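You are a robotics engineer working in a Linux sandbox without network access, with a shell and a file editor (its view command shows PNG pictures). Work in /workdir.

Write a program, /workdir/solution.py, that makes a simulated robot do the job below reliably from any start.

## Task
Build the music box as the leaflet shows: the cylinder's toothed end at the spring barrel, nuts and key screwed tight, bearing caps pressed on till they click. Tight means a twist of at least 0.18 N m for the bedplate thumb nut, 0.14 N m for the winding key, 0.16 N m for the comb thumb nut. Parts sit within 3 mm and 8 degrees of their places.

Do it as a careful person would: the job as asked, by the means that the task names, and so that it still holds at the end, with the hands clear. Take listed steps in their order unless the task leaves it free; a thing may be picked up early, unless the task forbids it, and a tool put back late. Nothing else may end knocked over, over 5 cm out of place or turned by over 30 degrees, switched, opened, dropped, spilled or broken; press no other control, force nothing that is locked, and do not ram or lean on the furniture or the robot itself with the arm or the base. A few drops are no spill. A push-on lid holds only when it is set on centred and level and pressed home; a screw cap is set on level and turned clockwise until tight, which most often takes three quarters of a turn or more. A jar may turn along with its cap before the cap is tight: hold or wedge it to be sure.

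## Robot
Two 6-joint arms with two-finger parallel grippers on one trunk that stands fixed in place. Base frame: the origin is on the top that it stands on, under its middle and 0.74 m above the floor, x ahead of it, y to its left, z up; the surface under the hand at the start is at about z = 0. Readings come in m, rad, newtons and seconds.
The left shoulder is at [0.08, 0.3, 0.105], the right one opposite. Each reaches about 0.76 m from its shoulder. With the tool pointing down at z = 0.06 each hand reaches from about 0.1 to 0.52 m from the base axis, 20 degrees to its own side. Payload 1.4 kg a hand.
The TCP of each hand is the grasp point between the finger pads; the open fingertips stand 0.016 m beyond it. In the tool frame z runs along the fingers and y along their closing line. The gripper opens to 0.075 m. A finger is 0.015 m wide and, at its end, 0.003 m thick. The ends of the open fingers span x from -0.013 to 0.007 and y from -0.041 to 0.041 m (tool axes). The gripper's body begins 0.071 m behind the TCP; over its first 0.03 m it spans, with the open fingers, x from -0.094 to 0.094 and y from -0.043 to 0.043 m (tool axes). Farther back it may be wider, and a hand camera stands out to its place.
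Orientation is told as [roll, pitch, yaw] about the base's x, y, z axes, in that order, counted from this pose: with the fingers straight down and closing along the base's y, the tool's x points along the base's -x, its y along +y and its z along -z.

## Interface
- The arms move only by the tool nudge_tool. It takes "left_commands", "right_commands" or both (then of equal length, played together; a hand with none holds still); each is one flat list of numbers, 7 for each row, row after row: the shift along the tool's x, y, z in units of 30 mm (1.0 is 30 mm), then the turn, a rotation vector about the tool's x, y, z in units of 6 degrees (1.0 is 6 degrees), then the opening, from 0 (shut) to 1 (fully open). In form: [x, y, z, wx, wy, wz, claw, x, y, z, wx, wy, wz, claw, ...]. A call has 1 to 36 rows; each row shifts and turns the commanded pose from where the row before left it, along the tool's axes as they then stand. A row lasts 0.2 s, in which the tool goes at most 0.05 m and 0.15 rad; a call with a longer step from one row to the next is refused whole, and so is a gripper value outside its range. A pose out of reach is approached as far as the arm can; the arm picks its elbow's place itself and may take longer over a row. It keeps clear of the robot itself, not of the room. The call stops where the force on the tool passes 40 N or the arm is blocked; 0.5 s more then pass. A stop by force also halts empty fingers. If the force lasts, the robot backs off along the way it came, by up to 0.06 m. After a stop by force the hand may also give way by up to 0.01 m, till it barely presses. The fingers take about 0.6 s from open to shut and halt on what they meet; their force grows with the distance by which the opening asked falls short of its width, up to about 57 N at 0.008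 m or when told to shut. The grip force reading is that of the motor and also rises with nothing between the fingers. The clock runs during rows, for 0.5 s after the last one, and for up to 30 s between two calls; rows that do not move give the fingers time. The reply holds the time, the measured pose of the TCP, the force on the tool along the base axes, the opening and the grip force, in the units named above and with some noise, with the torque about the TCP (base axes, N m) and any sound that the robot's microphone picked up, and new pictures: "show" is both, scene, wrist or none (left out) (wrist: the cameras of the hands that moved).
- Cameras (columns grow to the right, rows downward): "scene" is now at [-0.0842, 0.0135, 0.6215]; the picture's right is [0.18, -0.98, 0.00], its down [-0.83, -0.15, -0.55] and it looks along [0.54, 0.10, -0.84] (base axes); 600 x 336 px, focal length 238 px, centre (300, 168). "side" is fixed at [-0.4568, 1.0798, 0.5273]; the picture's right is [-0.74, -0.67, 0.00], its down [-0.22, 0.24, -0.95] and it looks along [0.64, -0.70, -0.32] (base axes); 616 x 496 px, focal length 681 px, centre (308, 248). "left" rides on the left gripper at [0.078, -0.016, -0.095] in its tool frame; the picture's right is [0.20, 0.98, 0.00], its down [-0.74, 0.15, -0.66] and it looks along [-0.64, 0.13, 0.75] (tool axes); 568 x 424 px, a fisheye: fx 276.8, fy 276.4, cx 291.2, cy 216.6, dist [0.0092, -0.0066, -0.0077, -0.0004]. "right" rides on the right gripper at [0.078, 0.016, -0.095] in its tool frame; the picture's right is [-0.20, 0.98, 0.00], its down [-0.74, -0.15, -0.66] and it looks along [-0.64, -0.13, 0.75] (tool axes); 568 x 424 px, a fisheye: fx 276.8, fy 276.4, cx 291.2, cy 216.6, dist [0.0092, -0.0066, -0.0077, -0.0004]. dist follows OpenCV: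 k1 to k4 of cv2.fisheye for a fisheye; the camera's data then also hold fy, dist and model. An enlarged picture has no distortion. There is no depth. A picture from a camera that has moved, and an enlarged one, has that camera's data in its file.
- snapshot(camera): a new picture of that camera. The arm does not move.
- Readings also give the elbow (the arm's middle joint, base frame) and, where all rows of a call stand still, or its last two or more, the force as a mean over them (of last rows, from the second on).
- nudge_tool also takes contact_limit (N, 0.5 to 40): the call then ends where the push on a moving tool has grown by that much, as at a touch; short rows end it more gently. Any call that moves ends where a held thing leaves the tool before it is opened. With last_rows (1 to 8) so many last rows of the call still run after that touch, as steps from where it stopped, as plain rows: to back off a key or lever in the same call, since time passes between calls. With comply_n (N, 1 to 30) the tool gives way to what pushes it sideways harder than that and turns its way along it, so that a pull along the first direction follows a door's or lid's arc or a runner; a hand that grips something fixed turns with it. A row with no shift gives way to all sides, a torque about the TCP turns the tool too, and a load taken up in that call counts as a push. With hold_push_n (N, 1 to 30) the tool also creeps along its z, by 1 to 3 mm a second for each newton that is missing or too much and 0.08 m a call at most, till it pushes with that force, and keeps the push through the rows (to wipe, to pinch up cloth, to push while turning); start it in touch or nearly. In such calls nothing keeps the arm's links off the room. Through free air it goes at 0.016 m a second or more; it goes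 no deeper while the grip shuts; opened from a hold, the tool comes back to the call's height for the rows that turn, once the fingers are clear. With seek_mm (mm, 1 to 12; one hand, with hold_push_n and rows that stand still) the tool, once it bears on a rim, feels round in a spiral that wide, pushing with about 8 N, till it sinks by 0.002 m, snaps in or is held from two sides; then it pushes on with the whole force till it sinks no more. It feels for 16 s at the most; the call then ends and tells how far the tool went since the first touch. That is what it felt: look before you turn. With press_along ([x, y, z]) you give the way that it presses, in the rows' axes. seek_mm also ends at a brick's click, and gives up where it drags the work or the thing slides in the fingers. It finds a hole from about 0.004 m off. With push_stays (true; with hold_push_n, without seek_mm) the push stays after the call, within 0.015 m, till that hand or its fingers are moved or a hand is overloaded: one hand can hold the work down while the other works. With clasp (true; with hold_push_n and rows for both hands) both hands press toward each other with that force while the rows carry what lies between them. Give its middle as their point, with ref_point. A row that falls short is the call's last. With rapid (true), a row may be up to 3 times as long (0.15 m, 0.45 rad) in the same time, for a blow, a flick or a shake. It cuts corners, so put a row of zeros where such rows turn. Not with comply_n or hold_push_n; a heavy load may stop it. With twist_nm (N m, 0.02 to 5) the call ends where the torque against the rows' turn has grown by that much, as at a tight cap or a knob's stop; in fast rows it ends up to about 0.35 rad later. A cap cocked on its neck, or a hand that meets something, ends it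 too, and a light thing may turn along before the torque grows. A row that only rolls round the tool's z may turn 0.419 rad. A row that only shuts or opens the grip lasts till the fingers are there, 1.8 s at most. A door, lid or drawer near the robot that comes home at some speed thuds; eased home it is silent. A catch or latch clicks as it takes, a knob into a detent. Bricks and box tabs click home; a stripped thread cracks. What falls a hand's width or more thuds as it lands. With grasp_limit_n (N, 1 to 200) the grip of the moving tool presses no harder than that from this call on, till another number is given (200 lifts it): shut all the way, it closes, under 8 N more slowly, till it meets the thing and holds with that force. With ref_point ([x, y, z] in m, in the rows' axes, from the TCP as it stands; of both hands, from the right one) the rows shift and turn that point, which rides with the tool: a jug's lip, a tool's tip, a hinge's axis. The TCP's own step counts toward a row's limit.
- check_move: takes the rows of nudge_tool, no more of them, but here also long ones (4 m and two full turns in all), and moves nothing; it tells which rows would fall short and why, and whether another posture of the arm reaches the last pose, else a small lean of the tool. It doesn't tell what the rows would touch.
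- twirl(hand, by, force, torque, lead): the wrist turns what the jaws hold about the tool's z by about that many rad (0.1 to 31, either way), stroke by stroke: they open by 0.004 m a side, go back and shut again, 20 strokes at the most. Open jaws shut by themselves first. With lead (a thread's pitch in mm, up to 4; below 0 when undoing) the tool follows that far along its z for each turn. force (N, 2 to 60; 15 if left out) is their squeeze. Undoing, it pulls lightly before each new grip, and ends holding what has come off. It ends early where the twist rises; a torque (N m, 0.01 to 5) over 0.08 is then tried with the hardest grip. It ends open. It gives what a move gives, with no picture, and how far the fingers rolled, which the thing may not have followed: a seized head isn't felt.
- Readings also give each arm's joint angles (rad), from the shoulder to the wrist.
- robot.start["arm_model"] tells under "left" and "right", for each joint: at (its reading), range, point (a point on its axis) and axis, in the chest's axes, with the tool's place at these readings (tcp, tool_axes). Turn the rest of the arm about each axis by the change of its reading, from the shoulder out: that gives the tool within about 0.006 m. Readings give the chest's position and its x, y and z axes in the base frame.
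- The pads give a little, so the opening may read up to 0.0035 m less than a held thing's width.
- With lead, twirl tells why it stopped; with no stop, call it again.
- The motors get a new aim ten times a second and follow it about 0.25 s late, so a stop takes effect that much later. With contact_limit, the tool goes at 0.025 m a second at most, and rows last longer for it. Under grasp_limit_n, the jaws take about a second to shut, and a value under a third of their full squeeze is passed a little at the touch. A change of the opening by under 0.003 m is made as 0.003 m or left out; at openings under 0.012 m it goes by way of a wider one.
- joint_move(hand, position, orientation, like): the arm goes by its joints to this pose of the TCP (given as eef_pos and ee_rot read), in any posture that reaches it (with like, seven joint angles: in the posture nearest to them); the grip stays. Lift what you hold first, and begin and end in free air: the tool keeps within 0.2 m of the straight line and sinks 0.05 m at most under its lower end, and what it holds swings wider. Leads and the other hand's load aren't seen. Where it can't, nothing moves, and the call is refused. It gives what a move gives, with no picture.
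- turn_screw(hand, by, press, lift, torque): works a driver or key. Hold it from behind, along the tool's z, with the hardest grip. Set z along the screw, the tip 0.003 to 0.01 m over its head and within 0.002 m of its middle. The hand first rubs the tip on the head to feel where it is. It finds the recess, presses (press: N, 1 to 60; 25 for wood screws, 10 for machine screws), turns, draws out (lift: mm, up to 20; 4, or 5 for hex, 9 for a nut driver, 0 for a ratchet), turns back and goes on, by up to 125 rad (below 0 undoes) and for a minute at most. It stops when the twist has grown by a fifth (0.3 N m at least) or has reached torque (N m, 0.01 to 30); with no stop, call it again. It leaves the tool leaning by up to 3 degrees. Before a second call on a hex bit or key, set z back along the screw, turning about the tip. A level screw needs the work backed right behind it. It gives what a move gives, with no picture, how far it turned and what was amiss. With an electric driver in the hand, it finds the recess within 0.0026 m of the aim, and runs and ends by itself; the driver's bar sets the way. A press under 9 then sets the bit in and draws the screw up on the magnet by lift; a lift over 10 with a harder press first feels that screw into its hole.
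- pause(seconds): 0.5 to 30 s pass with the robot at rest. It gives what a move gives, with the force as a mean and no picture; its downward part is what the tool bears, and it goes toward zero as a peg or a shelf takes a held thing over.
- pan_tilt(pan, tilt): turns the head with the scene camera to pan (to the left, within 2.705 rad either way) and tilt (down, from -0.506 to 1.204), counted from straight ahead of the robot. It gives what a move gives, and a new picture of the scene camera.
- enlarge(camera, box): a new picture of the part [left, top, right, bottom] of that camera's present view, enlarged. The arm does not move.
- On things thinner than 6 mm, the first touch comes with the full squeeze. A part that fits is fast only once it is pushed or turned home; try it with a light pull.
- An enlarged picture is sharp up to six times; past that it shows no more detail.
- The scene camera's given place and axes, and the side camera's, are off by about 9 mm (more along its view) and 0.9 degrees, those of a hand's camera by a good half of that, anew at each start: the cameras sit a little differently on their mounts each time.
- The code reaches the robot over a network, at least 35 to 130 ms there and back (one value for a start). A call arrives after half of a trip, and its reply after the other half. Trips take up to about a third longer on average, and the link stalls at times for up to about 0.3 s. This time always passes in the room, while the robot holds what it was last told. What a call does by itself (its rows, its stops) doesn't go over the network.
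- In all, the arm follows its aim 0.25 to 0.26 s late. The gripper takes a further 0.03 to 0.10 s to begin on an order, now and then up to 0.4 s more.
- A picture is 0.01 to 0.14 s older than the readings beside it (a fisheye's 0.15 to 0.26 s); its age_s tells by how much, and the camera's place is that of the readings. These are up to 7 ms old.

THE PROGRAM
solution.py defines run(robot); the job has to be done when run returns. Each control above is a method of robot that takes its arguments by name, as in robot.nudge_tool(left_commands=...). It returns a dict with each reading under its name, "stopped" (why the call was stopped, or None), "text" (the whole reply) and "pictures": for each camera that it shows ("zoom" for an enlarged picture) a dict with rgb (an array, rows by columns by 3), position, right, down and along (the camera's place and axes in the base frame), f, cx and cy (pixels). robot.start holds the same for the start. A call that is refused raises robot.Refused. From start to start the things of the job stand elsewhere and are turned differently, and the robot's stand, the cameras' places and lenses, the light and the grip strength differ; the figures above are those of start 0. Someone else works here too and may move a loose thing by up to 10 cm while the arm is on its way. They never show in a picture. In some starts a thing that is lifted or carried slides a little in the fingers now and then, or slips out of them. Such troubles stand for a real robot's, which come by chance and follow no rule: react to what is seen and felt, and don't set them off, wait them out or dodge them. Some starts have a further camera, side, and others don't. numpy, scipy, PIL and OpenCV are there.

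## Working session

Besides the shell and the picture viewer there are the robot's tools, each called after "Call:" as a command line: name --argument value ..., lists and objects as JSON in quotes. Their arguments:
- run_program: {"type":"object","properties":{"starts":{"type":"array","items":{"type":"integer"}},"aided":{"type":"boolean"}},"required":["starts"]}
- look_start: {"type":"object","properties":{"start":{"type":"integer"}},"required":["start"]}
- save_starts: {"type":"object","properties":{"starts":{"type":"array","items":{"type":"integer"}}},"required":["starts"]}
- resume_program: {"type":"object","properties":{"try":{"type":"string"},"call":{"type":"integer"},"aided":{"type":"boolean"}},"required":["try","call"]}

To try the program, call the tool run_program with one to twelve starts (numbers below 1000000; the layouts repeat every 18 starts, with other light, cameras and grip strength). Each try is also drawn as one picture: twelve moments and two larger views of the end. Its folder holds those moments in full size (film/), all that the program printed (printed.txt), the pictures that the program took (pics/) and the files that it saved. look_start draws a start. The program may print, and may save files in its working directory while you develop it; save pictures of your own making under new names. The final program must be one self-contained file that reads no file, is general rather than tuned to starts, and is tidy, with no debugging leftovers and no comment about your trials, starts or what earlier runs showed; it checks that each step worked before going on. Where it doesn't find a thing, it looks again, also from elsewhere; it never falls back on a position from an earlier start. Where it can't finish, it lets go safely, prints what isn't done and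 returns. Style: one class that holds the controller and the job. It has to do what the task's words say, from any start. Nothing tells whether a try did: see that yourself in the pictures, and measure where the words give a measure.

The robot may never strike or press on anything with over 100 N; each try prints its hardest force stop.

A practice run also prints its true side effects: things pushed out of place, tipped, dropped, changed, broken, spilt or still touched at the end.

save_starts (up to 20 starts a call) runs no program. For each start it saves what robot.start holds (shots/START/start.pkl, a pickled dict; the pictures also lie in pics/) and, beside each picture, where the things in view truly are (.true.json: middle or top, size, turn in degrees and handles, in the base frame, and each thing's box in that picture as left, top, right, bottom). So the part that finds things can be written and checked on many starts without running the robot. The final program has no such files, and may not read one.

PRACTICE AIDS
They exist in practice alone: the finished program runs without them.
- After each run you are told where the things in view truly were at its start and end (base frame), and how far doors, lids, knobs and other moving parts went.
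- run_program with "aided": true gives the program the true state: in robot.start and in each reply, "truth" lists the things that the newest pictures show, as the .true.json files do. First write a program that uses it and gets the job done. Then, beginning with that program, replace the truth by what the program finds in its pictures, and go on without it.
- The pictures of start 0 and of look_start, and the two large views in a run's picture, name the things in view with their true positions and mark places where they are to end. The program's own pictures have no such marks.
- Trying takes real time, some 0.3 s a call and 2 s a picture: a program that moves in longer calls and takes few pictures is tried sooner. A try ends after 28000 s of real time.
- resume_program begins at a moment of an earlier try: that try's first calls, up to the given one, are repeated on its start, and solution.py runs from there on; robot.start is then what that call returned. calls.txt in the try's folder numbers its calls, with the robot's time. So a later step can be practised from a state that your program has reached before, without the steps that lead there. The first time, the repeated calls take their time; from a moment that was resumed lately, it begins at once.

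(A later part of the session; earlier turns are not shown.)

```bash
cd /workdir; cat > dev/kin.py <<'E'
import numpy as np, pickle
from scipy.spatial.transform import Rotation as Rot
R0=np.diag([-1.,1.,-1.])
def rv(v): return Rot.from_rotvec(v).as_matrix()
def logr(R): return Rot.from_matrix(R).as_rotvec()
def T(R=np.eye(3),p=(0,0,0)):
    M=np.eye(4); M[:3,:3]=R; M[:3,3]=p; return M
def inv(M): return T(M[:3,:3].T,-M[:3,:3].T@M[:3,3])
def read_pose(r,h): return T(Rot.from_euler('xyz',r[h+'_ee_rot']).as_matrix()@R0,r[h+'_eef_pos'])
class Arm:
    def __init__(s,start,h):
        m=start['arm_model'][h]; k=[0,1,3,4,5,6]; s.k=k
        s.at=np.array(m['at'])[k]; s.rng=np.array(m['range'])[k]
        s.pt=np.array(m['point'])[k]+[0,0,0.105]; s.ax=np.array(m['axis'])[k]; s.ax/=np.linalg.norm(s.ax,axis=1)[:,None]
        R=np.array(m['tool_axes']).T; U,_,V=np.linalg.svd(R)
        s.T0=T(U@V,np.array(m['tcp'])+[0,0,0.105])
    def fk(s,q,jac=False):
        M=np.eye(4); P=[];A=[]
        for i in range(6):
            P.append(M[:3,:3]@s.pt[i]+M[:3,3]); A.append(M[:3,:3]@s.ax[i])
            R=rv(s.ax[i]*(q[i]-s.at[i])); M=M@T(R,s.pt[i]-R@s.pt[i])
        M=M@s.T0
        if not jac: return M
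        P=np.array(P);A=np.array(A)
        return M,np.vstack([np.cross(A,M[:3,3]-P).T,A.T]),P,A
    def ik(s,G,q=None):
        q=s.at.copy() if q is None else np.array(q,float)
        for it in range(60):
            M,J,_,_=s.fk(q,True)
            e=np.r_[G[:3,3]-M[:3,3],logr(G[:3,:3]@M[:3,:3].T)]
            if np.abs(e).max()<1e-6: break
            d=np.linalg.solve(J.T@J+1e-6*np.eye(6),J.T@e); d*=min(1,0.4/np.abs(d).max())
            q=q+d
        return q,np.abs(e).max()
if __name__=='__main__':
    np.set_printoptions(precision=4,suppress=True,linewidth=150)
    for st in (0,2,5):
      d=pickle.load(open(f'/workdir/shots/{st}/start.pkl','rb'))
      for h in ('left','right'):
        a=Arm(d,h)
        M,J,P,A=a.fk(np.array([0,0,np.pi/2,np.pi/2,np.pi/2,0]),True)
        print(st,h);print(np.c_[P,A]);print(M[:3])
        Tm=read_pose(d,h); p=d['pictures'][h]
        C=T(np.c_[p['right'],p['down'],p['along']],p['position'])
        print((inv(Tm)@C)[:3]); print('fk vs read',(inv(Tm)@a.fk(np.array(d[h+'_joint angles'])[a.k]))[:3,3])
E
python3 dev/kin.py
```

```text
0 left
[[ 0.06    0.3     0.0641  0.      0.     -1.    ]
 [ 0.08    0.2999  0.105   0.0001  1.      0.    ]
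 [ 0.08    0.3     0.369   0.0001  1.      0.    ]
 [ 0.325   0.2999  0.429   0.0001  1.      0.    ]
 [ 0.3645  0.3     0.355   1.     -0.0001 -0.    ]
 [ 0.325   0.3     0.3197  0.0001  0.      1.    ]]
[[-1.      0.0001 -0.0001  0.281 ]
 [ 0.0001  1.     -0.      0.2999]
 [ 0.0001 -0.     -1.      0.1887]]
[[ 0.2034 -0.7384 -0.643   0.0775]
 [ 0.9791  0.1535  0.1335 -0.0158]
 [ 0.0001 -0.6567  0.7541 -0.0945]]
fk vs read [ 0.0005 -0.0003  0.0001]
0 right
[[ 0.06   -0.3     0.0641  0.      0.      1.    ]
 [ 0.08   -0.3     0.105  -0.      1.      0.    ]
 [ 0.08   -0.3     0.369  -0.      1.     -0.    ]
 [ 0.3251 -0.3     0.429  -0.      1.      0.    ]
 [ 0.3645 -0.3     0.355  -1.     -0.      0.0001]
 [ 0.325  -0.3     0.3198 -0.0001  0.     -1.    ]]
[[-1.     -0.0001 -0.0001  0.281 ]
 [-0.0001  1.      0.     -0.3   ]
 [ 0.0001  0.     -1.      0.1887]]
[[-0.2021 -0.739  -0.6426  0.0779]
 [ 0.9794 -0.152  -0.1333  0.0151]
 [ 0.0008 -0.6563  0.7544 -0.0952]]
fk vs read [ 0.0003 -0.      0.0002]
2 left
[[ 0.06    0.3     0.0641  0.      0.     -1.    ]
 [ 0.08    0.2999  0.105   0.      1.      0.    ]
 [ 0.08    0.3     0.369   0.      1.      0.    ]
 [ 0.325   0.2999  0.429   0.      1.      0.    ]
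 [ 0.3645  0.3     0.355   1.     -0.     -0.0002]
 [ 0.325   0.3     0.3197  0.0002  0.0001  1.    ]]
[[-1.     -0.     -0.0002  0.281 ]
 [-0.      1.     -0.0001  0.3001]
 [ 0.0002 -0.0001 -1.      0.1888]]
[[ 0.2038 -0.738  -0.6434  0.0775]
 [ 0.979   0.1547  0.1327 -0.0156]
 [ 0.0015 -0.6569  0.754  -0.0943]]
fk vs read [0.0001 0.0001 0.0002]
2 right
[[ 0.06   -0.3     0.0641  0.      0.      1.    ]
 [ 0.08   -0.3     0.105  -0.0001  1.      0.    ]
 [ 0.08   -0.3     0.3691 -0.0001  1.     -0.    ]
 [ 0.325  -0.3     0.429  -0.0001  1.     -0.    ]
 [ 0.3645 -0.3     0.355  -1.     -0.0001  0.0001]
 [ 0.325  -0.3     0.3197 -0.     -0.     -1.    ]]
[[-1.     -0.     -0.0001  0.281 ]
 [-0.      1.     -0.0001 -0.3   ]
 [ 0.0001 -0.0001 -1.      0.1887]]
[[-0.2033 -0.7374 -0.6441  0.077 ]
 [ 0.9791 -0.1529 -0.1339  0.0152]
 [ 0.0003 -0.6579  0.7531 -0.0955]]
fk vs read [ 0.0001 -0.0003 -0.0004]
5 left
[[ 0.06    0.3     0.0641  0.      0.     -1.    ]
 [ 0.08    0.3     0.105  -0.      1.      0.    ]
 [ 0.0801  0.3     0.369  -0.      1.      0.    ]
 [ 0.325   0.3     0.429  -0.      1.      0.    ]
 [ 0.3645  0.3     0.355   1.     -0.     -0.0001]
 [ 0.3249  0.3     0.3197  0.0001  0.0001  1.    ]]
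[[-1.      0.0001 -0.0001  0.281 ]
 [ 0.0001  1.     -0.0001  0.3   ]
 [ 0.0001 -0.0001 -1.      0.1887]]
[[ 0.2025 -0.7377 -0.6441  0.0771]
 [ 0.9793  0.153   0.1328 -0.0166]
 [ 0.0007 -0.6576  0.7534 -0.0946]]
fk vs read [-0.     -0.0001 -0.    ]
5 right
[[ 0.06   -0.3     0.0641  0.      0.      1.    ]
 [ 0.08   -0.3     0.105   0.      1.      0.    ]
 [ 0.08   -0.3     0.3691  0.      1.     -0.    ]
 [ 0.325  -0.3     0.4291  0.      1.     -0.    ]
 [ 0.3645 -0.3     0.355  -1.      0.      0.0001]
 [ 0.3249 -0.3     0.3198 -0.0001  0.0001 -1.    ]]
[[-1.      0.0001 -0.0001  0.281 ]
 [ 0.0001  1.      0.0001 -0.3   ]
 [ 0.0001  0.0001 -1.      0.1887]]
[[-0.2017 -0.7384 -0.6436  0.0789]
 [ 0.9794 -0.1509 -0.134   0.0159]
 [ 0.0018 -0.6573  0.7536 -0.0957]]
fk vs read [-0.0001 -0.0003 -0.0001]
```

```bash
cd /workdir; cat > dev/ws.py <<'E'
import sys; sys.path.insert(0,'dev')
from kin import *
d=pickle.load(open('shots/0/start.pkl','rb')); a=Arm(d,'left')
for roll in (0,60,90,110):
  for z in (0.015,0.06,0.11,0.16):
    out=[]
    for lean in (-45,-20,0,10,20,30,45,60):
        ok=[]; q=None
        for rr in (np.arange(0.3,0.8,0.01),np.arange(0.3,0.0,-0.01)):
          q=None
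          for r in rr:
            G=T(rv([0,-np.radians(lean),0])@rv([0,0,np.radians(roll)])@R0,[0.06+r,0.3,z])
            q2,e=a.ik(G,q)
            if e<1e-4:
                q=q2
                if np.all(q>a.rng[:,0]+0.03) and np.all(q<a.rng[:,1]-0.03) and q[2]>0.5: ok.append(r)
        out.append('%d:%s'%(lean,'%.2f-%.2f'%(min(ok),max(ok)) if ok else '    -    '))
    print('roll',roll,'z',z,' '.join(out))
E
time python3 dev/ws.py
```

```text
roll 0 z 0.015 -45:0.01-0.20 -20:0.01-0.35 0:0.01-0.46 10:0.01-0.50 20:0.02-0.55 30:0.06-0.59 45:0.13-0.65 60:0.27-0.71
roll 0 z 0.06 -45:0.01-0.13 -20:0.01-0.30 0:0.01-0.44 10:0.02-0.48 20:0.03-0.53 30:0.04-0.57 45:0.11-0.64 60:0.18-0.70
roll 0 z 0.11 -45:    -     -20:0.10-0.19 0:0.06-0.39 10:0.05-0.46 20:0.05-0.50 30:0.05-0.55 45:0.07-0.62 60:0.15-0.69
roll 0 z 0.16 -45:    -     -20:    -     0:0.15-0.30 10:0.10-0.41 20:0.08-0.47 30:0.07-0.52 45:0.05-0.60 60:0.11-0.67
roll 60 z 0.015 -45:0.01-0.20 -20:0.01-0.36 0:0.01-0.48 10:0.01-0.52 20:0.01-0.57 30:0.01-0.61 45:0.05-0.67 60:0.08-0.72
roll 60 z 0.06 -45:0.01-0.11 -20:0.01-0.31 0:0.02-0.46 10:0.03-0.51 20:0.05-0.55 30:0.07-0.60 45:0.10-0.66 60:0.13-0.71
roll 60 z 0.11 -45:    -     -20:    -     0:0.07-0.41 10:0.07-0.48 20:0.07-0.53 30:0.09-0.57 45:0.11-0.64 60:0.14-0.70
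roll 60 z 0.16 -45:    -     -20:    -     0:0.17-0.32 10:0.12-0.43 20:0.10-0.50 30:0.10-0.55 45:0.12-0.62 60:0.14-0.68
roll 90 z 0.015 -45:0.01-0.19 -20:0.01-0.37 0:0.01-0.50 10:0.01-0.55 20:0.01-0.59 30:0.02-0.63 45:0.06-0.69 60:0.08-0.73
roll 90 z 0.06 -45:    -     -20:0.03-0.32 0:0.03-0.48 10:0.04-0.53 20:0.06-0.57 30:0.08-0.62 45:0.11-0.68 60:0.12-0.73
roll 90 z 0.11 -45:    -     -20:    -     0:0.09-0.43 10:0.08-0.51 20:0.09-0.55 30:0.10-0.60 45:0.13-0.66 60:0.15-0.72
roll 90 z 0.16 -45:    -     -20:    -     0:0.19-0.34 10:0.13-0.46 20:0.11-0.52 30:0.12-0.57 45:0.13-0.64 60:0.15-0.70
roll 110 z 0.015 -45:0.01-0.18 -20:0.01-0.38 0:0.01-0.52 10:0.01-0.56 20:0.01-0.60 30:0.04-0.65 45:0.07-0.70 60:0.09-0.74
roll 110 z 0.06 -45:    -     -20:0.06-0.32 0:0.05-0.49 10:0.06-0.55 20:0.08-0.59 30:0.10-0.63 45:0.12-0.69 60:0.09-0.74
roll 110 z 0.11 -45:    -     -20:    -     0:0.11-0.45 10:0.10-0.52 20:0.10-0.57 30:0.11-0.62 45:0.13-0.68 60:0.15-0.73
roll 110 z 0.16 -45:    -     -20:    -     0:0.20-0.36 10:0.15-0.48 20:0.12-0.54 30:0.13-0.59 45:0.14-0.66 60:0.16-0.71
real	0m39.503s
user	0m39.036s
sys	0m0.069s
```

```bash
cd /workdir; df -h . | tail -1; cat > solution.py <<'E'
import os, sys, time, pickle, numpy as np
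def run(robot):
    print(os.getcwd(), os.path.exists('/workdir/dev/kin.py'), os.cpu_count())
    log=[]
    def go(row,n=1,**k):
        t=time.time()
        r=robot.nudge_tool(left_commands=list(row)*n,right_commands=list(row)*n,show='none',**k)
        log.append((row,n,{a:b for a,b in r.items() if a!='pictures'}))
        return r,time.time()-t
    r,t=go([0,0,0,0,0,0,1]); print(r['text'],t); print(r.keys())
    for i in range(3): go([0,0,0,0,0,0,1])
    for ax in range(3):
        for sg in (1,-1):
            for i in range(14):
                row=[0,0,0,0,0,0,1]; row[ax]=sg*1/30*(-1 if ax==2 else 1)
                go(row)
    for ax in range(3,6):
        for sg in (1,-1):
            for i in range(10):
                row=[0,0,0,0,0,0,1]; row[ax]=sg*0.5/6
                go(row)
    for i in range(3):
        r=robot.pause(seconds=3); log.append(([0]*7,0,{a:b for a,b in r.items() if a!='pictures'}))
    r=robot.check_move(left_commands=[-10,0,0,0,0,0,1]); print(r['text']); print(r.keys())
    pickle.dump((robot.start,log),open('log.pkl','wb'))
E
```

```text
/dev/vda        252G  1.5G   80G   2% /
```

Call:
run_program --starts '[0,1]'

```text
start 0: the program ran to its end; ended at 130 s after 152 calls; force stops 0; side effects: none; picture: runs/004_start0/film.png
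truly, at the start (base frame, m): bedplate middle [0.457, 0.401, 0.026], turned -86.0 degrees; spring barrel middle [0.342, 0.457, 0.012], turned 11.0 degrees; pinned cylinder middle [0.459, -0.19, 0.018], turned -93.0 degrees; steel comb middle [0.356, -0.125, 0.006], turned 7.0 degrees; governor middle [0.434, -0.375, 0.024], turned -89.0 degrees; governor fan middle [0.361, -0.313, 0.007], turned 63.0 degrees; large bell middle [0.594, -0.176, 0.013], turned 179.0 degrees; middle bell middle [0.17, 0.104, 0.013], turned -142.0 degrees; small bell middle [0.293, -0.356, 0.013], turned -140.0 degrees; bedplate thumb nut middle [0.327, 0.279, 0.009], turned 177.0 degrees; bedplate thumb nut middle [0.256, 0.279, 0.009], turned -54.0 degrees; winding key middle [0.229, 0.213, 0.007], turned -20.0 degrees; bearing cap middle [0.244, 0.418, 0.008], turned -125.0 degrees; bearing cap middle [0.123, 0.358, 0.008], turned 119.0 degrees; comb thumb nut middle [0.262, -0.179, 0.009], turned -93.0 degrees; comb thumb nut middle [0.355, -0.227, 0.009], turned -150.0 degrees
truly, at the end (base frame, m): bedplate middle [0.457, 0.401, 0.026], turned -86.0 degrees; spring barrel middle [0.342, 0.457, 0.012], turned 11.0 degrees; pinned cylinder middle [0.459, -0.19, 0.018], turned -93.0 degrees; steel comb middle [0.356, -0.125, 0.006], turned 7.0 degrees; governor middle [0.434, -0.375, 0.024], turned -89.0 degrees; governor fan middle [0.361, -0.313, 0.007], turned 63.0 degrees; large bell middle [0.594, -0.176, 0.013], turned 179.0 degrees; middle bell middle [0.17, 0.104, 0.013], turned -142.0 degrees; small bell middle [0.293, -0.356, 0.013], turned -140.0 degrees; bedplate thumb nut middle [0.327, 0.279, 0.009], turned 177.0 degrees; bedplate thumb nut middle [0.256, 0.279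, 0.009], turned -54.0 degrees; winding key middle [0.229, 0.213, 0.007], turned -20.0 degrees; bearing cap middle [0.244, 0.418, 0.008], turned -125.0 degrees; bearing cap middle [0.123, 0.358, 0.008], turned 119.0 degrees; comb thumb nut middle [0.262, -0.179, 0.009], turned -93.0 degrees; comb thumb nut middle [0.355, -0.227, 0.009], turned -150.0 degrees
/workdir/runs/004_start0 True 2
clock: 0.8
left_eef_pos: [0.3946, 0.293, 0.1163]
left_ee_rot: [-0.014, 0.021, 0.003]
left_wrist_force: [-1.0, 0.0, 1.2]
left_mean force: [-0.2, -0.21, 0.07]
left_torque: [0.02, 0.0, -0.02]
left_grip_width: 0.075
left_finger_force: 0.1
left_joint angles: [0.012, 0.435, 0.0, 1.332, 1.396, 1.557, 0.016]
left_elbow: [0.1909, 0.2981, 0.3441]
right_eef_pos: [0.3986, -0.2928, 0.1213]
right_ee_rot: [0.016, 0.015, -0.009]
right_wrist_force: [-0.5, 0.7, 0.3]
right_mean force: [-0.19, 0.15, 0.13]
right_torque: [0.0, 0.01, 0.03]
right_grip_width: 0.075
right_finger_force: 0.1
right_joint angles: [0.01, 0.45, 0.0, 1.29, 1.419, 1.555, 0.021]
right_elbow: [0.195, -0.2988, 0.343]
left joints allow a turn about the tool's z of: [2.094, -2.094]
right joints allow a turn about the tool's z of: [2.094, -2.094]
chest position: [-0.0001, -0.0, 0.105]
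chest axes: [[1.0, 0.0, 0.0], [0.0, 1.0, 0.0], [0.0, 0.0, 1.0]]
head pan, tilt: [0.176, 0.995] 0.6373376846313477
dict_keys(['stopped', 'text', 'clock', 'left_eef_pos', 'left_ee_rot', 'left_wrist_force', 'left_mean force', 'left_torque', 'left_grip_width', 'left_finger_force', 'left_joint angles', 'left_elbow', 'right_eef_pos', 'right_ee_rot', 'right_wrist_force', 'right_mean force', 'right_torque', 'right_grip_width', 'right_finger_force', 'right_joint angles', 'right_elbow', "left joints allow a turn about the tool's z of", "right joints allow a turn about the tool's z of", 'chest position', 'chest axes', 'head pan, tilt', 'pictures'])
left hand would fall short: row 1 (row 1: joint 4 at its end (1 is at the shoulder); short by 0.246 m and 0.0 rad; no clear posture reaches the last pose from here)
dict_keys(['stopped', 'text', 'left hand would fall short', 'pictures'])

start 1: the program ran to its end; ended at 132 s after 152 calls; force stops 0; side effects: none; picture: runs/004_start1/film.png
truly, at the start (base frame, m): bedplate middle [0.47, 0.185, 0.026], turned -90.0 degrees; spring barrel middle [0.357, 0.214, 0.012], turned -37.0 degrees; pinned cylinder middle [0.602, -0.415, 0.018], turned 150.0 degrees; steel comb middle [0.379, -0.365, 0.006], turned -16.0 degrees; governor middle [0.4, -0.509, 0.024], turned 58.0 degrees; governor fan middle [0.399, -0.435, 0.007], turned -154.0 degrees; large bell middle [0.237, 0.03, 0.013], turned -16.0 degrees; middle bell middle [0.244, -0.421, 0.013], turned 1.0 degrees; small bell middle [0.255, -0.164, 0.013], turned -24.0 degrees; bedplate thumb nut middle [0.306, 0.08, 0.009], turned 108.0 degrees; bedplate thumb nut middle [0.269, 0.126, 0.009], turned 83.0 degrees; winding key middle [0.078,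 -0.01, 0.007], turned 98.0 degrees; bearing cap middle [0.2, 0.145, 0.008], turned 24.0 degrees; bearing cap middle [0.372, 0.316, 0.008], turned 85.0 degrees; comb thumb nut middle [0.455, -0.431, 0.009], turned 52.0 degrees; comb thumb nut middle [0.536, -0.512, 0.009], turned 25.0 degrees
truly, at the end (base frame, m): bedplate middle [0.47, 0.185, 0.026], turned -90.0 degrees; spring barrel middle [0.357, 0.214, 0.012], turned -37.0 degrees; pinned cylinder middle [0.602, -0.415, 0.018], turned 150.0 degrees; steel comb middle [0.379, -0.365, 0.006], turned -16.0 degrees; governor middle [0.4, -0.509, 0.024], turned 58.0 degrees; governor fan middle [0.399, -0.435, 0.007], turned -154.0 degrees; large bell middle [0.237, 0.03, 0.013], turned -16.0 degrees; middle bell middle [0.244, -0.421, 0.013], turned 1.0 degrees; small bell middle [0.255, -0.164, 0.013], turned -24.0 degrees; bedplate thumb nut middle [0.306, 0.08, 0.009], turned 108.0 degrees; bedplate thumb nut middle [0.269, 0.126, 0.009], turned 83.0 degrees; winding key middle [0.078, -0.01, 0.007], turned 98.0 degrees; bearing cap middle [0.2, 0.145, 0.008], turned 24.0 degrees; bearing cap middle [0.372, 0.316, 0.008], turned 85.0 degrees; comb thumb nut middle [0.455, -0.431, 0.009], turned 52.0 degrees; comb thumb nut middle [0.536, -0.512, 0.009], turned 25.0 degrees
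/workdir/runs/004_start1 True 2
clock: 0.8
left_eef_pos: [0.3981, 0.2935, 0.1131]
left_ee_rot: [-0.012, 0.01, 0.009]
left_wrist_force: [0.7, -0.2, 0.2]
left_mean force: [0.14, 0.17, -0.66]
left_torque: [0.01, 0.01, -0.01]
left_grip_width: 0.0751
left_finger_force: 0.1
left_joint angles: [0.01, 0.44, 0.0, 1.335, 1.377, 1.559, 0.019]
left_elbow: [0.1931, 0.2989, 0.3441]
right_eef_pos: [0.3981, -0.2938, 0.1221]
right_ee_rot: [0.012, 0.017, -0.003]
right_wrist_force: [0.0, 0.1, -0.2]
right_mean force: [-0.04, -0.02, 0.19]
right_torque: [-0.04, -0.02, 0.01]
right_grip_width: 0.0751
right_finger_force: 0.1
right_joint angles: [0.01, 0.45, 0.0, 1.286, 1.422, 1.559, 0.014]
right_elbow: [0.195, -0.2988, 0.3429]
left joints allow a turn about the tool's z of: [2.094, -2.094]
right joints allow a turn about the tool's z of: [2.094, -2.094]
chest position: [0.0, -0.0001, 0.105]
chest axes: [[1.0, 0.0, 0.0], [0.0, 1.0, 0.0], [0.0, 0.0, 1.0]]
head pan, tilt: [-0.154, 1.031] 0.5826857089996338
dict_keys(['stopped', 'text', 'clock', 'left_eef_pos', 'left_ee_rot', 'left_wrist_force', 'left_mean force', 'left_torque', 'left_grip_width', 'left_finger_force', 'left_joint angles', 'left_elbow', 'right_eef_pos', 'right_ee_rot', 'right_wrist_force', 'right_mean force', 'right_torque', 'right_grip_width', 'right_finger_force', 'right_joint angles', 'right_elbow', "left joints allow a turn about the tool's z of", "right joints allow a turn about the tool's z of", 'chest position', 'chest axes', 'head pan, tilt', 'pictures'])
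left hand would fall short: row 1 (row 1: joint 4 at its end (1 is at the shoulder); short by 0.241 m and 0.0 rad; no clear posture reaches the last pose from here)
dict_keys(['stopped', 'text', 'left hand would fall short', 'pictures'])
```

```bash
cd /workdir; ls -l --time-style=full-iso runs/004_start*/{solution.py,log.pkl,film.png}; python3 -c "import matplotlib; print(matplotlib.__version__)"; pip list 2>/dev/null; which gcc g++ cc; cat > dev/a1.py <<'E'
import sys; sys.path.insert(0,'dev')
from kin import *
np.set_printoptions(precision=1,suppress=True,linewidth=170)
st,log=pickle.load(open('runs/004_start0/log.pkl','rb'))
h='left'; a=Arm(st,h)
C=read_pose(st,h); P0=C.copy()
for i,(row,n,r) in enumerate(log):
    for _ in range(n): C=C@T(rv(np.array(row[3:6])*np.pi/30),np.array(row[:3])*.03)
    M=read_pose(r,h); qc,_=a.ik(C); q=np.array(r[h+'_joint angles'])[a.k]
    if i<88 and i%2==1 or i>=88 and i%5==2: print(i,(C[:3,3]-P0[:3,3])*1e3,(M[:3,3]-P0[:3,3])*1e3,np.degrees(logr(M[:3,:3]@C[:3,:3].T)),'dq',(qc-q)*1e3,np.array(r[h+'_wrist_force']))
E
python3 dev/a1.py
```

```text
-rw-r--r-- 1 agent agent 1504465 1970-01-01 00:00:00.000000000 +0000 runs/004_start0/film.png
-rw-r--r-- 1 agent agent 3279286 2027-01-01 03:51:23.902511993 +0000 runs/004_start0/log.pkl
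-rw-r--r-- 1 agent agent    1114 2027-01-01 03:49:59.971170964 +0000 runs/004_start0/solution.py
-rw-r--r-- 1 agent agent 1497296 1970-01-01 00:00:00.000000000 +0000 runs/004_start1/film.png
-rw-r--r-- 1 agent agent 3279716 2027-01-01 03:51:26.068979362 +0000 runs/004_start1/log.pkl
-rw-r--r-- 1 agent agent    1114 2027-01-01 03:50:01.350968892 +0000 runs/004_start1/solution.py
1 [0. 0. 0.] [ 0.  -0.2  0. ] [-0.1 -0.  -0.1] dq [-0.5  1.6 -2.8  0.5  0.5 -0.5] [-0.9 -0.2 -0.5]
3 [0. 0. 0.] [ 0.  -0.2  0. ] [-0.1 -0.  -0.1] dq [-0.5  1.6 -2.8  0.5  0.5 -0.5] [1.  0.1 0.1]
5 [-2. -0.  0.] [-0.1 -0.1 -0.1] [-0.1 -0.  -0.1] dq [-0.5 -6.9  9.3 -2.1  0.5 -0.4] [2.6 0.1 0.8]
7 [-4.  -0.   0.1] [-1.8  0.  -1.2] [-0.1  0.2 -0.1] dq [ -0.4 -13.4  14.2  -5.6   0.5  -0.3] [5.6 1.2 1.7]
9 [-6.  -0.   0.1] [-4.1  0.  -3.2] [ 0.1  0.8 -0.1] dq [ -0.3 -21.8  14.   -6.9   0.5  -0.2] [ 6.  -0.1  2.5]
11 [-8.  -0.   0.2] [-5.4  0.  -4.1] [ 0.1  1.1 -0.1] dq [ -0.2 -28.2  20.7 -10.2   0.5  -0.1] [7.  0.  2.6]
13 [-10.   -0.    0.2] [-8.7 -0.6 -3.7] [ 0.1  1.2 -0.1] dq [ -0.1 -26.5  16.2 -11.5   0.5  -0. ] [7.5 1.  2.9]
15 [-12.   -0.    0.3] [-11.2   0.3  -4.3] [0.1 1.4 0.1] dq [  2.  -27.7  15.6 -12.6   0.5   0.1] [ 7.1 -1.   1.8]
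17 [-14.   -0.1   0.3] [-13.   -0.4  -3. ] [ 0.1  1.2 -0. ] dq [ -1.9 -25.   15.9 -14.7   0.5   0.1] [6.9 0.1 1.3]
19 [-12.   -0.    0.3] [-12.9  -0.1  -2.7] [ 0.1  1.2 -0. ] dq [ -0.  -16.7   6.6 -11.6   0.5   0.1] [ 3.7 -0.1  0.4]
21 [-10.   -0.    0.2] [-12.8  -0.4  -2.7] [ 0.1  1.2 -0. ] dq [-0.1 -8.5 -2.8 -9.5  0.5 -0. ] [ 1.5  0.8 -1.6]
23 [-8.  -0.   0.2] [-12.6  -0.1  -2.5] [ 0.1  1.2 -0. ] dq [ -0.2  -2.2 -12.3  -6.2   0.5  -0.1] [-2.7 -0.6 -1.8]
25 [-6.  -0.   0.1] [-12.5   0.   -2.6] [ 0.1  1.2 -0. ] dq [ -0.3   6.2 -23.   -2.9   0.5  -0.2] [-2.9  0.  -1.7]
27 [-4.  -0.   0.1] [-12.3   0.1  -2.4] [ 0.1  1.2 -0. ] dq [ -0.4  14.6 -34.8  -1.6   0.5  -0.3] [-5.3 -0.1 -2.8]
29 [-2. -0.  0.] [-9.1  0.   0.3] [ 0.1  0.5 -0. ] dq [ -0.5  21.1 -32.7   1.9   0.5  -0.4] [-6.8  0.3 -2.2]
31 [0. 0. 0.] [-5.4 -0.7  1.3] [-0.1 -0.  -0.1] dq [ -2.5  22.6 -26.8   3.5   0.5  -0.5] [-6.8  0.7 -2.9]
33 [-0.  2. -0.] [-4.9  0.4  1.6] [-0.1 -0.   0.1] dq [ -3.8  21.5 -23.5   3.4   0.6  -5.7] [-7.1 -0.8 -2.8]
35 [-0.   4.  -0.1] [-4.7  0.7  1.3] [-0.1 -0.1  0.1] dq [ -9.   21.4 -23.4   3.4   0.7 -10.9] [-5.8 -0.9 -3.4]
37 [-0.   6.  -0.1] [-4.4  0.9  1.5] [ 0.1 -0.1  0.1] dq [-13.2  19.4 -21.2   3.3   0.8 -16.2] [-7.7 -1.2 -3.6]
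39 [-0.   8.  -0.1] [-3.7  3.2  1.9] [ 0.1 -0.2  0.2] dq [-12.5  19.5 -17.2   3.3   1.  -14.4] [-6.8 -1.5 -3. ]
41 [-0.  10.  -0.1] [-3.8  6.4  1.8] [-0.1 -0.2  0.2] dq [ -9.7  17.5 -17.2   3.3   1.1 -12.6] [-6.4 -1.4 -3. ]
43 [-0.1 12.  -0.2] [-3.4  8.4  1.9] [-0.1 -0.2  0.2] dq [ -9.9  17.7 -17.3   3.3  -0.8 -10.9] [-6.3 -0.8 -3.6]
45 [-0.1 14.  -0.2] [-3.5 10.4  2. ] [-0.1 -0.2  0.2] dq [ -9.2  17.8 -16.4   3.4  -0.7 -12.1] [-7.3 -1.5 -3.3]
47 [-0.1 12.  -0.2] [-3.3 10.3  2.2] [-0.1 -0.3  0.2] dq [ -3.9  17.7 -16.3   3.3   1.2  -6.9] [-6.8  0.  -2.8]
49 [-0.  10.  -0.1] [-3.   9.5  2.2] [-0.1 -0.3  0.1] dq [ -0.7  17.5 -14.2   3.3   1.1  -1.6] [-6.4 -0.6 -3. ]
51 [-0.   8.  -0.1] [-2.4  8.7  2.4] [-0.1 -0.3  0. ] dq [  2.5  17.5 -14.2   3.3   1.    3.6] [-5.5  0.1 -1.6]
53 [-0.   6.  -0.1] [-2.2  8.5  2.5] [-0.1 -0.4 -0.1] dq [  5.8  15.4 -12.2   1.3   0.8   8.8] [-6.8  0.2 -3.6]
55 [-0.   4.  -0.1] [-2.2  7.7  2.1] [-0.1 -0.3 -0.1] dq [ 10.   15.4 -12.4   3.4   0.7  12.1] [-5.8  0.6 -1.8]
57 [-0.  2. -0.] [-2.1  5.8  2.2] [-0.1 -0.3 -0.1] dq [  9.2  15.5 -12.5   3.4   0.6  12.3] [-6.6  1.5 -2.8]
59 [0. 0. 0.] [-2.1  2.5  2.1] [-0.1 -0.4 -0.2] dq [  6.5  15.6 -12.8   3.5   0.5  10.5] [-3.3  0.8 -0.8]
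61 [0. 0. 2.] [-2.2  2.3  2.3] [-0.1 -0.4 -0.1] dq [  6.4  15.2 -19.6   9.7   0.5   8.5] [-6.2  1.2 -2.2]
63 [0.1 0.1 4. ] [-2.2  2.2  2.4] [-0.1 -0.3 -0.1] dq [  6.3  15.9 -28.5  17.9   0.5   8.4] [-5.4  0.3 -3.4]
65 [0.1 0.1 6. ] [-2.2  2.1  5.4] [-0.1 -0.3 -0.2] dq [  6.3  16.6 -23.5  14.2   0.5   8.3] [-6.1  1.4 -4. ]
67 [0.2 0.1 8. ] [-2.1  2.1  7.6] [-0.1 -0.4 -0.2] dq [  4.2  17.4 -24.7  14.5   0.5   8.3] [-7.2  1.2 -3.9]
69 [ 0.2  0.1 10. ] [-1.9  2.2  9.7] [-0.1 -0.5 -0.1] dq [  4.1  16.3 -22.9  15.9   0.5   6.2] [-6.3  0.5 -2.4]
71 [ 0.3  0.2 12. ] [-2.1  2.1 11.5] [-0.1 -0.4 -0.1] dq [  4.   17.3 -25.3  15.3   0.5   6.1] [-5.2  1.2 -3.7]
73 [ 0.3  0.2 14. ] [-0.7  2.  15.8] [-0.1 -0.7 -0.1] dq [  4.   16.4 -15.8  11.7   0.5   6.1] [-8.   0.4 -3.6]
75 [ 0.3  0.2 12. ] [-0.9  2.1 15.8] [-0.1 -0.7 -0.1] dq [ 4.  17.3 -6.3  3.3  0.5  6.1] [-4.3  0.3 -1.6]
77 [ 0.2  0.1 10. ] [-0.8  1.9 15.6] [-0.1 -0.7 -0.2] dq [ 4.1 16.3  1.1 -5.1  0.5  6.2] [-2.4 -0.1  0.6]
79 [0.2 0.1 8. ] [-0.8  1.8 15.4] [-0.1 -0.7 -0.2] dq [  4.2  15.4  10.3 -12.5   0.5   6.3] [-0.3  0.8  1.5]
81 [0.1 0.1 6. ] [ 0.   1.5 14.3] [-0.1 -0.9 -0.2] dq [  4.3  14.6  14.5 -13.8   0.5   6.3] [2.3 0.7 3.4]
83 [0.1 0.1 4. ] [-0.4  1.5 12.1] [-0.1 -0.8 -0.2] dq [  4.3  13.9  14.5 -15.1   0.5   6.4] [2.3 1.7 1.4]
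85 [0. 0. 2.] [-0.4  1.5  8.8] [-0.1 -0.7 -0.2] dq [  2.4  13.2  11.4 -12.3   0.5   6.5] [1.5 1.5 2.7]
87 [0. 0. 0.] [-0.7  1.3  6.8] [-0.1 -0.6 -0.2] dq [  2.5  12.6  11.2 -11.5   0.5   6.5] [1.2 0.9 2.7]
92 [0. 0. 0.] [-1.  -1.3  4.6] [ 1.  -0.5  0. ] dq [-10.5  12.4   4.4  -5.2 -16.7 -10.4] [ 0.1 -0.7  1.1]
97 [0. 0. 0.] [-0.7 -2.3  5. ] [ 0.9 -0.5  0.2] dq [-12.5  13.3   3.4  -5.  -15.9 -17.5] [ 1.  -1.5  0.9]
102 [0. 0. 0.] [-1.  -1.   4.8] [-0.9 -0.5  0. ] dq [ 4.5 10.4  4.4 -7.2 17.3  3.6] [-2.4  0.2 -0.6]
107 [0. 0. 0.] [-1.1  2.8  4.1] [-0.6 -0.4  0.1] dq [11.5 10.6  1.2 -4.5 11.5 12.5] [0.1 1.5 0. ]
112 [0. 0. 0.] [-1.6  2.2  0.9] [-0.6 -0.9  0. ] dq [  9.2  24.1 -28.6  20.4   8.9   9.7] [-8.3  1.5 -3.4]
117 [0. 0. 0.] [-1.9  1.9  1.5] [-0.4 -1.  -0. ] dq [  8.   25.4 -27.6  19.8   8.3   8.9] [-7.6  0.4 -2.4]
122 [0. 0. 0.] [ 0.   1.6 -0.4] [-0.5  0.9 -0. ] dq [  6.2 -15.9  18.4 -18.6   6.9   9.7] [5.1 0.8 2.2]
127 [0. 0. 0.] [ 0.   1.3 -4.9] [-0.5  1.7 -0.2] dq [  6.5 -29.4  17.2 -17.5   7.5  10.5] [7.5 0.7 2.1]
132 [0. 0. 0.] [ 0.3  1.  -4.8] [-0.5  1.7  1.5] dq [  9.5 -27.5  15.2 -15.5   7.4 -16.1] [6.4 0.7 1.7]
137 [0. 0. 0.] [ 0.2  1.8 -4.8] [-0.4  1.6  1.4] dq [ 11.5 -27.8  15.6 -15.6   7.3 -12.7] [5.6 1.1 1.3]
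142 [0. 0. 0.] [ 0.5  1.3 -5. ] [-0.5  1.4 -0.5] dq [  6.5 -26.5  13.2 -11.5   7.4  14.9] [ 6.3 -0.1  2.8]
147 [0. 0. 0.] [ 0.8 -0.5 -4.9] [-0.5  1.3 -0.7] dq [  1.5 -26.4  11.2  -8.5   7.5  13.5] [7.2 0.1 1.9]Traceback (most recent call last):
  File "<string>", line 1, in <module>
    import matplotlib; print(matplotlib.__version__)
    ^^^^^^^^^^^^^^^^^
ModuleNotFoundError: No module named 'matplotlib'
which: no gcc in (/usr/local/sbin:/usr/local/bin:/usr/sbin:/usr/bin:/sbin:/bin)
which: no g++ in (/usr/local/sbin:/usr/local/bin:/usr/sbin:/usr/bin:/sbin:/bin)
which: no cc in (/usr/local/sbin:/usr/local/bin:/usr/sbin:/usr/bin:/sbin:/bin)
```

```bash
cd /workdir
cat > dev/geo.py <<'E'
import numpy as np, pickle, cv2
from scipy.spatial.transform import Rotation as Rot
R0=np.diag([-1.,1.,-1.])
def rv(v): return cv2.Rodrigues(np.asarray(v,float))[0]
def logr(R): return Rot.from_matrix(R).as_rotvec()
def T(R=np.eye(3),p=(0,0,0)):
    M=np.eye(4); M[:3,:3]=R; M[:3,3]=p; return M
def inv(M): return T(M[:3,:3].T,-M[:3,:3].T@M[:3,3])
def Rz(a): return rv([0,0,a])
def Ry(a): return rv([0,a,0])
def Rx(a): return rv([a,0,0])
def read_pose(r,h): return T(Rot.from_euler('xyz',r[h+'_ee_rot']).as_matrix()@R0,r[h+'_eef_pos'])
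SIDE={'left':1,'right':-1}
def axis_of(h): return np.array([0.06,0.3*SIDE[h],0])
def sgn(h): s=-SIDE[h]; return np.array([s,1,1,1,-s,-s])
def read_q(r,h):
    q=np.array(r[h+'_joint angles'])[[0,1,3,4,5,6]]; q[4]-=np.pi/2; return q*sgn(h)
TCPW=np.array([0.044,0,0.1663])
def fk(h,q,full=False):
    R1=Rz(q[0]); o=axis_of(h)
    S=o+R1@[0.02,0,0.105]; E=S+R1@Ry(q[1])@[0,0,0.264]
    P=E+R1@Ry(q[1]+q[2]-np.pi/2)@[0.245,0,0.06]
    R4=R1@Ry(q[1]+q[2]+q[3]-np.pi); W=P+R4@[0,0,-0.074]
    R5=R4@Rx(q[4]); R=R5@Rz(q[5])@R0
    M=T(R,W+R@TCPW)
    if not full: return M
    pts=np.array([o,S,E,P,W,W]); ax=np.array([[0,0,1],R1[:,1],R1[:,1],R1[:,1],R4[:,0],R5[:,2]])
    return M,np.vstack([np.cross(ax,M[:3,3]-pts).T,ax.T]),pts,ax
def ik(h,G):
    W=G[:3,3]-G[:3,:3]@TCPW-axis_of(h)
    q1=np.arctan2(W[1],W[0]); M=Rz(-q1)@G[:3,:3]@R0
    q5=np.arcsin(np.clip(-M[1,2],-1,1)); b=np.arctan2(M[0,2],M[2,2]); q6=np.arctan2(M[1,0],M[1,1])
    x=np.hypot(W[0],W[1])+0.074*np.sin(b)-0.02; z=W[2]+0.074*np.cos(b)-0.105
    L1=0.264; L2=np.hypot(0.245,0.06); c=(x*x+z*z-L1*L1-L2*L2)/(2*L1*L2)
    if abs(c)>1: return None
    e=np.arccos(c); q2=np.arctan2(x,z)-np.arctan2(L2*np.sin(e),L1+L2*np.cos(e))
    q3=e+np.arctan2(0.06,0.245)
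    return np.array([q1,q2,q3,b+np.pi-q2-q3,q5,q6])
LO=np.array([-2.5,-1.53,0.45,-1.53,-1.53,-2.05]); HI=np.array([2.5,2.05,3.05,1.53,1.53,2.05])
def ok(h,G,m=0.04):
    q=ik(h,G); return q is not None and np.all(q>LO+m) and np.all(q<HI-m)
def tool(p,yaw=0,lean=0,az=None):
    """TCP at p, closing line turned by yaw, fingers leaning toward azimuth az"""
    az=yaw if az is None else az
    return T(rv(lean*np.array([np.sin(az),-np.cos(az),0]))@Rz(yaw)@R0,p)
def campose(p): 
    U,_,V=np.linalg.svd(np.c_[p['right'],p['down'],p['along']]); return T(U@V,p['position'])
def project(p,X):
    """camera frame points -> px"""
    X=np.asarray(X,float); fy=p.get('fy',p['f'])
    if p.get('model')=='fisheye':
        r=np.hypot(X[...,0],X[...,1])+1e-12; t=np.arctan2(r,X[...,2]); k=p['dist']; t2=t*t
        s=t*(1+t2*(k[0]+t2*(k[1]+t2*(k[2]+t2*k[3]))))/r
    else: s=1/np.maximum(X[...,2],1e-6)
    return np.stack([p['cx']+p['f']*s*X[...,0],p['cy']+fy*s*X[...,1]],-1)
def rays(p,uv):
    uv=np.asarray(uv,float); x=(uv[...,0]-p['cx'])/p['f']; y=(uv[...,1]-p['cy'])/p.get('fy',p['f'])
    if p.get('model')=='fisheye':
        d=np.hypot(x,y)+1e-12; t=d.copy(); k=p['dist']
        for _ in range(8): t2=t*t; t=d/(1+t2*(k[0]+t2*(k[1]+t2*(k[2]+t2*k[3]))))
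        return np.stack([x/d*np.sin(t),y/d*np.sin(t),np.cos(t)],-1)
    v=np.stack([x,y,np.ones_like(x)],-1); return v/np.linalg.norm(v,axis=-1,keepdims=True)
def xf(M,X): return np.asarray(X,float)@M[:3,:3].T+M[:3,3]
class Rig:
    def __init__(s,robot):
        s.rb=robot; s.r=robot.start; s.log=[]; s.n=0
        s.C={h:read_pose(s.r,h) for h in SIDE}; s.g={h:1.0 for h in SIDE}; s.pics=dict(robot.start['pictures'])
        s.keep('start',{},robot.start)
    def keep(s,name,kw,r,tag=None):
        e={a:b for a,b in r.items() if a not in('pictures','text')}
        e.update(name=name,tag=tag,kw={a:b for a,b in kw.items() if 'commands' not in a},C={h:s.C[h].copy() for h in SIDE},n=s.n,pics={})
        if name not in('enlarge','snapshot'): e['text']=r['text']
        for c,p in r.get('pictures',{}).items():
            e['pics'][c]={a:b for a,b in p.items() if a!='rgb'}; e['pics'][c]['file']='p%04d_%s.png'%(s.n,c)
            cv2.imwrite(e['pics'][c]['file'],p['rgb'][...,::-1])
        s.log.append(e)
    def call(s,name,tag=None,**kw):
        r=getattr(s.rb,name)(**kw); s.n+=1; s.keep(name,kw,r,tag)
        if 'left_eef_pos' in r: s.r=r
        for c,p in r.get('pictures',{}).items(): s.pics[c]=p
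        return r
    def save(s): pickle.dump(s.log,open('log.pkl','wb'))
    def rows(s,h,poses,g):
        out=[]; C=s.C[h]
        for G in poses:
            D=inv(C)@G; out+=list(D[:3,3]/0.03)+list(logr(D[:3,:3])/(np.pi/30))+[g]; C=G
        s.C[h]=C; return [float(x) for x in out]
    def play(s,paths,show='none',tag=None,**kw):
        n=max(len(v) for v in paths.values())
        paths={h:list(v)+[v[-1]]*(n-len(v)) for h,v in paths.items()}
        for i in range(0,n,36):
            r=s.call('nudge_tool',tag=tag,show=show if i+36>=n else 'none',**{h+'_commands':s.rows(h,v[i:i+36],s.g[h]) for h,v in paths.items()},**kw)
            if r['stopped']: print('stopped',s.n,tag,r['stopped']); break
        return r
    def line(s,A,B,dp=0.04,dr=0.13):
        w=logr(B[:3,:3]@A[:3,:3].T); d=B[:3,3]-A[:3,3]
        n=int(max(1,np.ceil(np.linalg.norm(d)/dp),np.ceil(np.linalg.norm(w)/dr)))
        return [T(rv(w*k/n)@A[:3,:3],A[:3,3]+d*k/n) for k in range(1,n+1)]
    def jline(s,h,A,B,dp=0.04,dr=0.13):
        qa,qb=ik(h,A),ik(h,B); n=1
        while True:
            P=[fk(h,qa+(qb-qa)*k/n) for k in range(n+1)]
            if all(np.linalg.norm(b[:3,3]-a[:3,3])<dp and np.linalg.norm(logr(a[:3,:3].T@b[:3,:3]))<dr for a,b in zip(P,P[1:])): return P[1:]
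            n+=1
    def zoom(s,cam,Xw,mag,tag=None):
        """enlarge about the world point Xw (nominal camera)"""
        p=s.pics[cam]
        if cam in SIDE:
            if not hasattr(s,'mount'): s.mount={h:inv(read_pose(s.rb.start,h))@campose(s.rb.start['pictures'][h]) for h in SIDE}
            C=read_pose(s.r,cam)@s.mount[cam]
        else: C=campose(p)
        u,v=project(p,xf(inv(C),Xw)); H,W=p['rgb'].shape[:2]; w,hh=W/mag/2,H/mag/2
        u=np.clip(u,w,W-w); v=np.clip(v,hh,H-hh)
        return s.call('enlarge',tag=tag,camera=cam,box=[float(u-w),float(v-hh),float(u+w),float(v+hh)])
if __name__=='__main__':
    np.set_printoptions(precision=4,suppress=True)
    for st in (0,2):
      d=pickle.load(open(f'/workdir/shots/{st}/start.pkl','rb'))
      for h in SIDE:
        q=read_q(d,h); M=read_pose(d,h); print(q,ik(h,M),(fk(h,q)-M)[:3,3])
E
python3 dev/geo.py
cat > solution.py <<'E'
import sys; sys.path.insert(0,'/workdir/dev')
from geo import *
def run(robot):
    s=Rig(robot); rng=np.random.default_rng(1)
    home={'left':tool([0.36,0.25,0.12],0,0.25),'right':tool([0.33,-0.3,0.12],0.8,0.1,0)}
    s.play({h:s.line(s.C[h],home[h]) for h in SIDE})
    D=np.array([10,25,22,15,16,13])*1e-3
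    for mode in ('step','pulse','pulse2','ramp'):
        for i in range(60 if mode!='ramp' else 40):
            paths={}
            for h in SIDE:
                q=ik(h,read_pose(s.r,h)); qh=ik(h,home[h])
                sg=np.where(rng.random(6)<0.5+np.clip((qh-q)/0.08,-.5,.5),1,-1)
                e=sg*D*rng.uniform(0.4,2.2,6)
                if mode=='step': P=[fk(h,q+e)]
                elif mode=='pulse': P=[fk(h,q+e),fk(h,q)]
                elif mode=='pulse2': P=[fk(h,q+e)]*2+[fk(h,q)]
                else:
                    P=[fk(h,q+e*k/2) for k in range(1,5)]
                A=s.C[h]; Q=[]
                for G in P: Q+=s.line(A,G,0.05,0.15); A=G
                paths[h]=Q
                s.log[-1].setdefault('next',{})[h]=(mode,q,e,len(Q))
            s.play(paths)
    s.save()
E
```

```text
[-0.012   0.435   1.332   1.396  -0.0138  0.016 ] [-0.0116  0.4367  1.3291  1.3966 -0.0133  0.0156] [-0.0005 -0.0002 -0.0001]
[ 0.01    0.45    1.29    1.419   0.0158 -0.019 ] [ 0.0097  0.4505  1.2885  1.4193  0.0163 -0.0207] [-0.0003 -0.0001 -0.0002]
[ 1.091   0.389   1.428   1.319   0.0072 -1.068 ] [ 1.0901  0.388   1.4283  1.3193  0.0078 -1.0691] [-0.0001  0.0001 -0.0003]
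[ 0.01    0.45    1.288   1.421   0.0118 -0.017 ] [ 0.0106  0.4518  1.2869  1.4216  0.0123 -0.0176] [-0.0001 -0.0003  0.0003]
```

Call:
run_program --starts '[0,1]'

```text
start 0: the program ran to its end; ended at 242 s after 221 calls; force stops 0; side effects: none; picture: runs/005_start0/film.png
truly, at the start (base frame, m): bedplate middle [0.457, 0.401, 0.026], turned -86.0 degrees; spring barrel middle [0.342, 0.457, 0.012], turned 11.0 degrees; pinned cylinder middle [0.459, -0.19, 0.018], turned -93.0 degrees; steel comb middle [0.356, -0.125, 0.006], turned 7.0 degrees; governor middle [0.434, -0.375, 0.024], turned -89.0 degrees; governor fan middle [0.361, -0.313, 0.007], turned 63.0 degrees; large bell middle [0.594, -0.176, 0.013], turned 179.0 degrees; middle bell middle [0.17, 0.104, 0.013], turned -142.0 degrees; small bell middle [0.293, -0.356, 0.013], turned -140.0 degrees; bedplate thumb nut middle [0.327, 0.279, 0.009], turned 177.0 degrees; bedplate thumb nut middle [0.256, 0.279, 0.009], turned -54.0 degrees; winding key middle [0.229, 0.213, 0.007], turned -20.0 degrees; bearing cap middle [0.244, 0.418, 0.008], turned -125.0 degrees; bearing cap middle [0.123, 0.358, 0.008], turned 119.0 degrees; comb thumb nut middle [0.262, -0.179, 0.009], turned -93.0 degrees; comb thumb nut middle [0.355, -0.227, 0.009], turned -150.0 degrees
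truly, at the end (base frame, m): bedplate middle [0.457, 0.401, 0.026], turned -86.0 degrees; spring barrel middle [0.342, 0.457, 0.012], turned 11.0 degrees; pinned cylinder middle [0.459, -0.19, 0.018], turned -93.0 degrees; steel comb middle [0.356, -0.125, 0.006], turned 7.0 degrees; governor middle [0.434, -0.375, 0.024], turned -89.0 degrees; governor fan middle [0.361, -0.313, 0.007], turned 63.0 degrees; large bell middle [0.594, -0.176, 0.013], turned 179.0 degrees; middle bell middle [0.17, 0.104, 0.013], turned -142.0 degrees; small bell middle [0.293, -0.356, 0.013], turned -140.0 degrees; bedplate thumb nut middle [0.327, 0.279, 0.009], turned 177.0 degrees; bedplate thumb nut middle [0.256, 0.279, 0.009], turned -54.0 degrees; winding key middle [0.229, 0.213, 0.007], turned -20.0 degrees; bearing cap middle [0.244, 0.418, 0.008], turned -125.0 degrees; bearing cap middle [0.123, 0.358, 0.008], turned 119.0 degrees; comb thumb nut middle [0.262, -0.179, 0.009], turned -93.0 degrees; comb thumb nut middle [0.355, -0.227, 0.009], turned -150.0 degrees

start 1: the program ran to its end; ended at 244 s after 221 calls; force stops 0; side effects: none; picture: runs/005_start1/film.png
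truly, at the start (base frame, m): bedplate middle [0.47, 0.185, 0.026], turned -90.0 degrees; spring barrel middle [0.357, 0.214, 0.012], turned -37.0 degrees; pinned cylinder middle [0.602, -0.415, 0.018], turned 150.0 degrees; steel comb middle [0.379, -0.365, 0.006], turned -16.0 degrees; governor middle [0.4, -0.509, 0.024], turned 58.0 degrees; governor fan middle [0.399, -0.435, 0.007], turned -154.0 degrees; large bell middle [0.237, 0.03, 0.013], turned -16.0 degrees; middle bell middle [0.244, -0.421, 0.013], turned 1.0 degrees; small bell middle [0.255, -0.164, 0.013], turned -24.0 degrees; bedplate thumb nut middle [0.306, 0.08, 0.009], turned 108.0 degrees; bedplate thumb nut middle [0.269, 0.126, 0.009], turned 83.0 degrees; winding key middle [0.078, -0.01, 0.007], turned 98.0 degrees; bearing cap middle [0.2, 0.145, 0.008], turned 24.0 degrees; bearing cap middle [0.372, 0.316, 0.008], turned 85.0 degrees; comb thumb nut middle [0.455, -0.431, 0.009], turned 52.0 degrees; comb thumb nut middle [0.536, -0.512, 0.009], turned 25.0 degrees
truly, at the end (base frame, m): bedplate middle [0.47, 0.185, 0.026], turned -90.0 degrees; spring barrel middle [0.357, 0.214, 0.012], turned -37.0 degrees; pinned cylinder middle [0.602, -0.415, 0.018], turned 150.0 degrees; steel comb middle [0.379, -0.365, 0.006], turned -16.0 degrees; governor middle [0.4, -0.509, 0.024], turned 58.0 degrees; governor fan middle [0.399, -0.435, 0.007], turned -154.0 degrees; large bell middle [0.237, 0.03, 0.013], turned -16.0 degrees; middle bell middle [0.244, -0.421, 0.013], turned 1.0 degrees; small bell middle [0.255, -0.164, 0.013], turned -24.0 degrees; bedplate thumb nut middle [0.306, 0.08, 0.009], turned 108.0 degrees; bedplate thumb nut middle [0.269, 0.126, 0.009], turned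 83.0 degrees; winding key middle [0.078, -0.01, 0.007], turned 98.0 degrees; bearing cap middle [0.2, 0.145, 0.008], turned 24.0 degrees; bearing cap middle [0.372, 0.316, 0.008], turned 85.0 degrees; comb thumb nut middle [0.455, -0.431, 0.009], turned 52.0 degrees; comb thumb nut middle [0.536, -0.512, 0.009], turned 25.0 degrees
```

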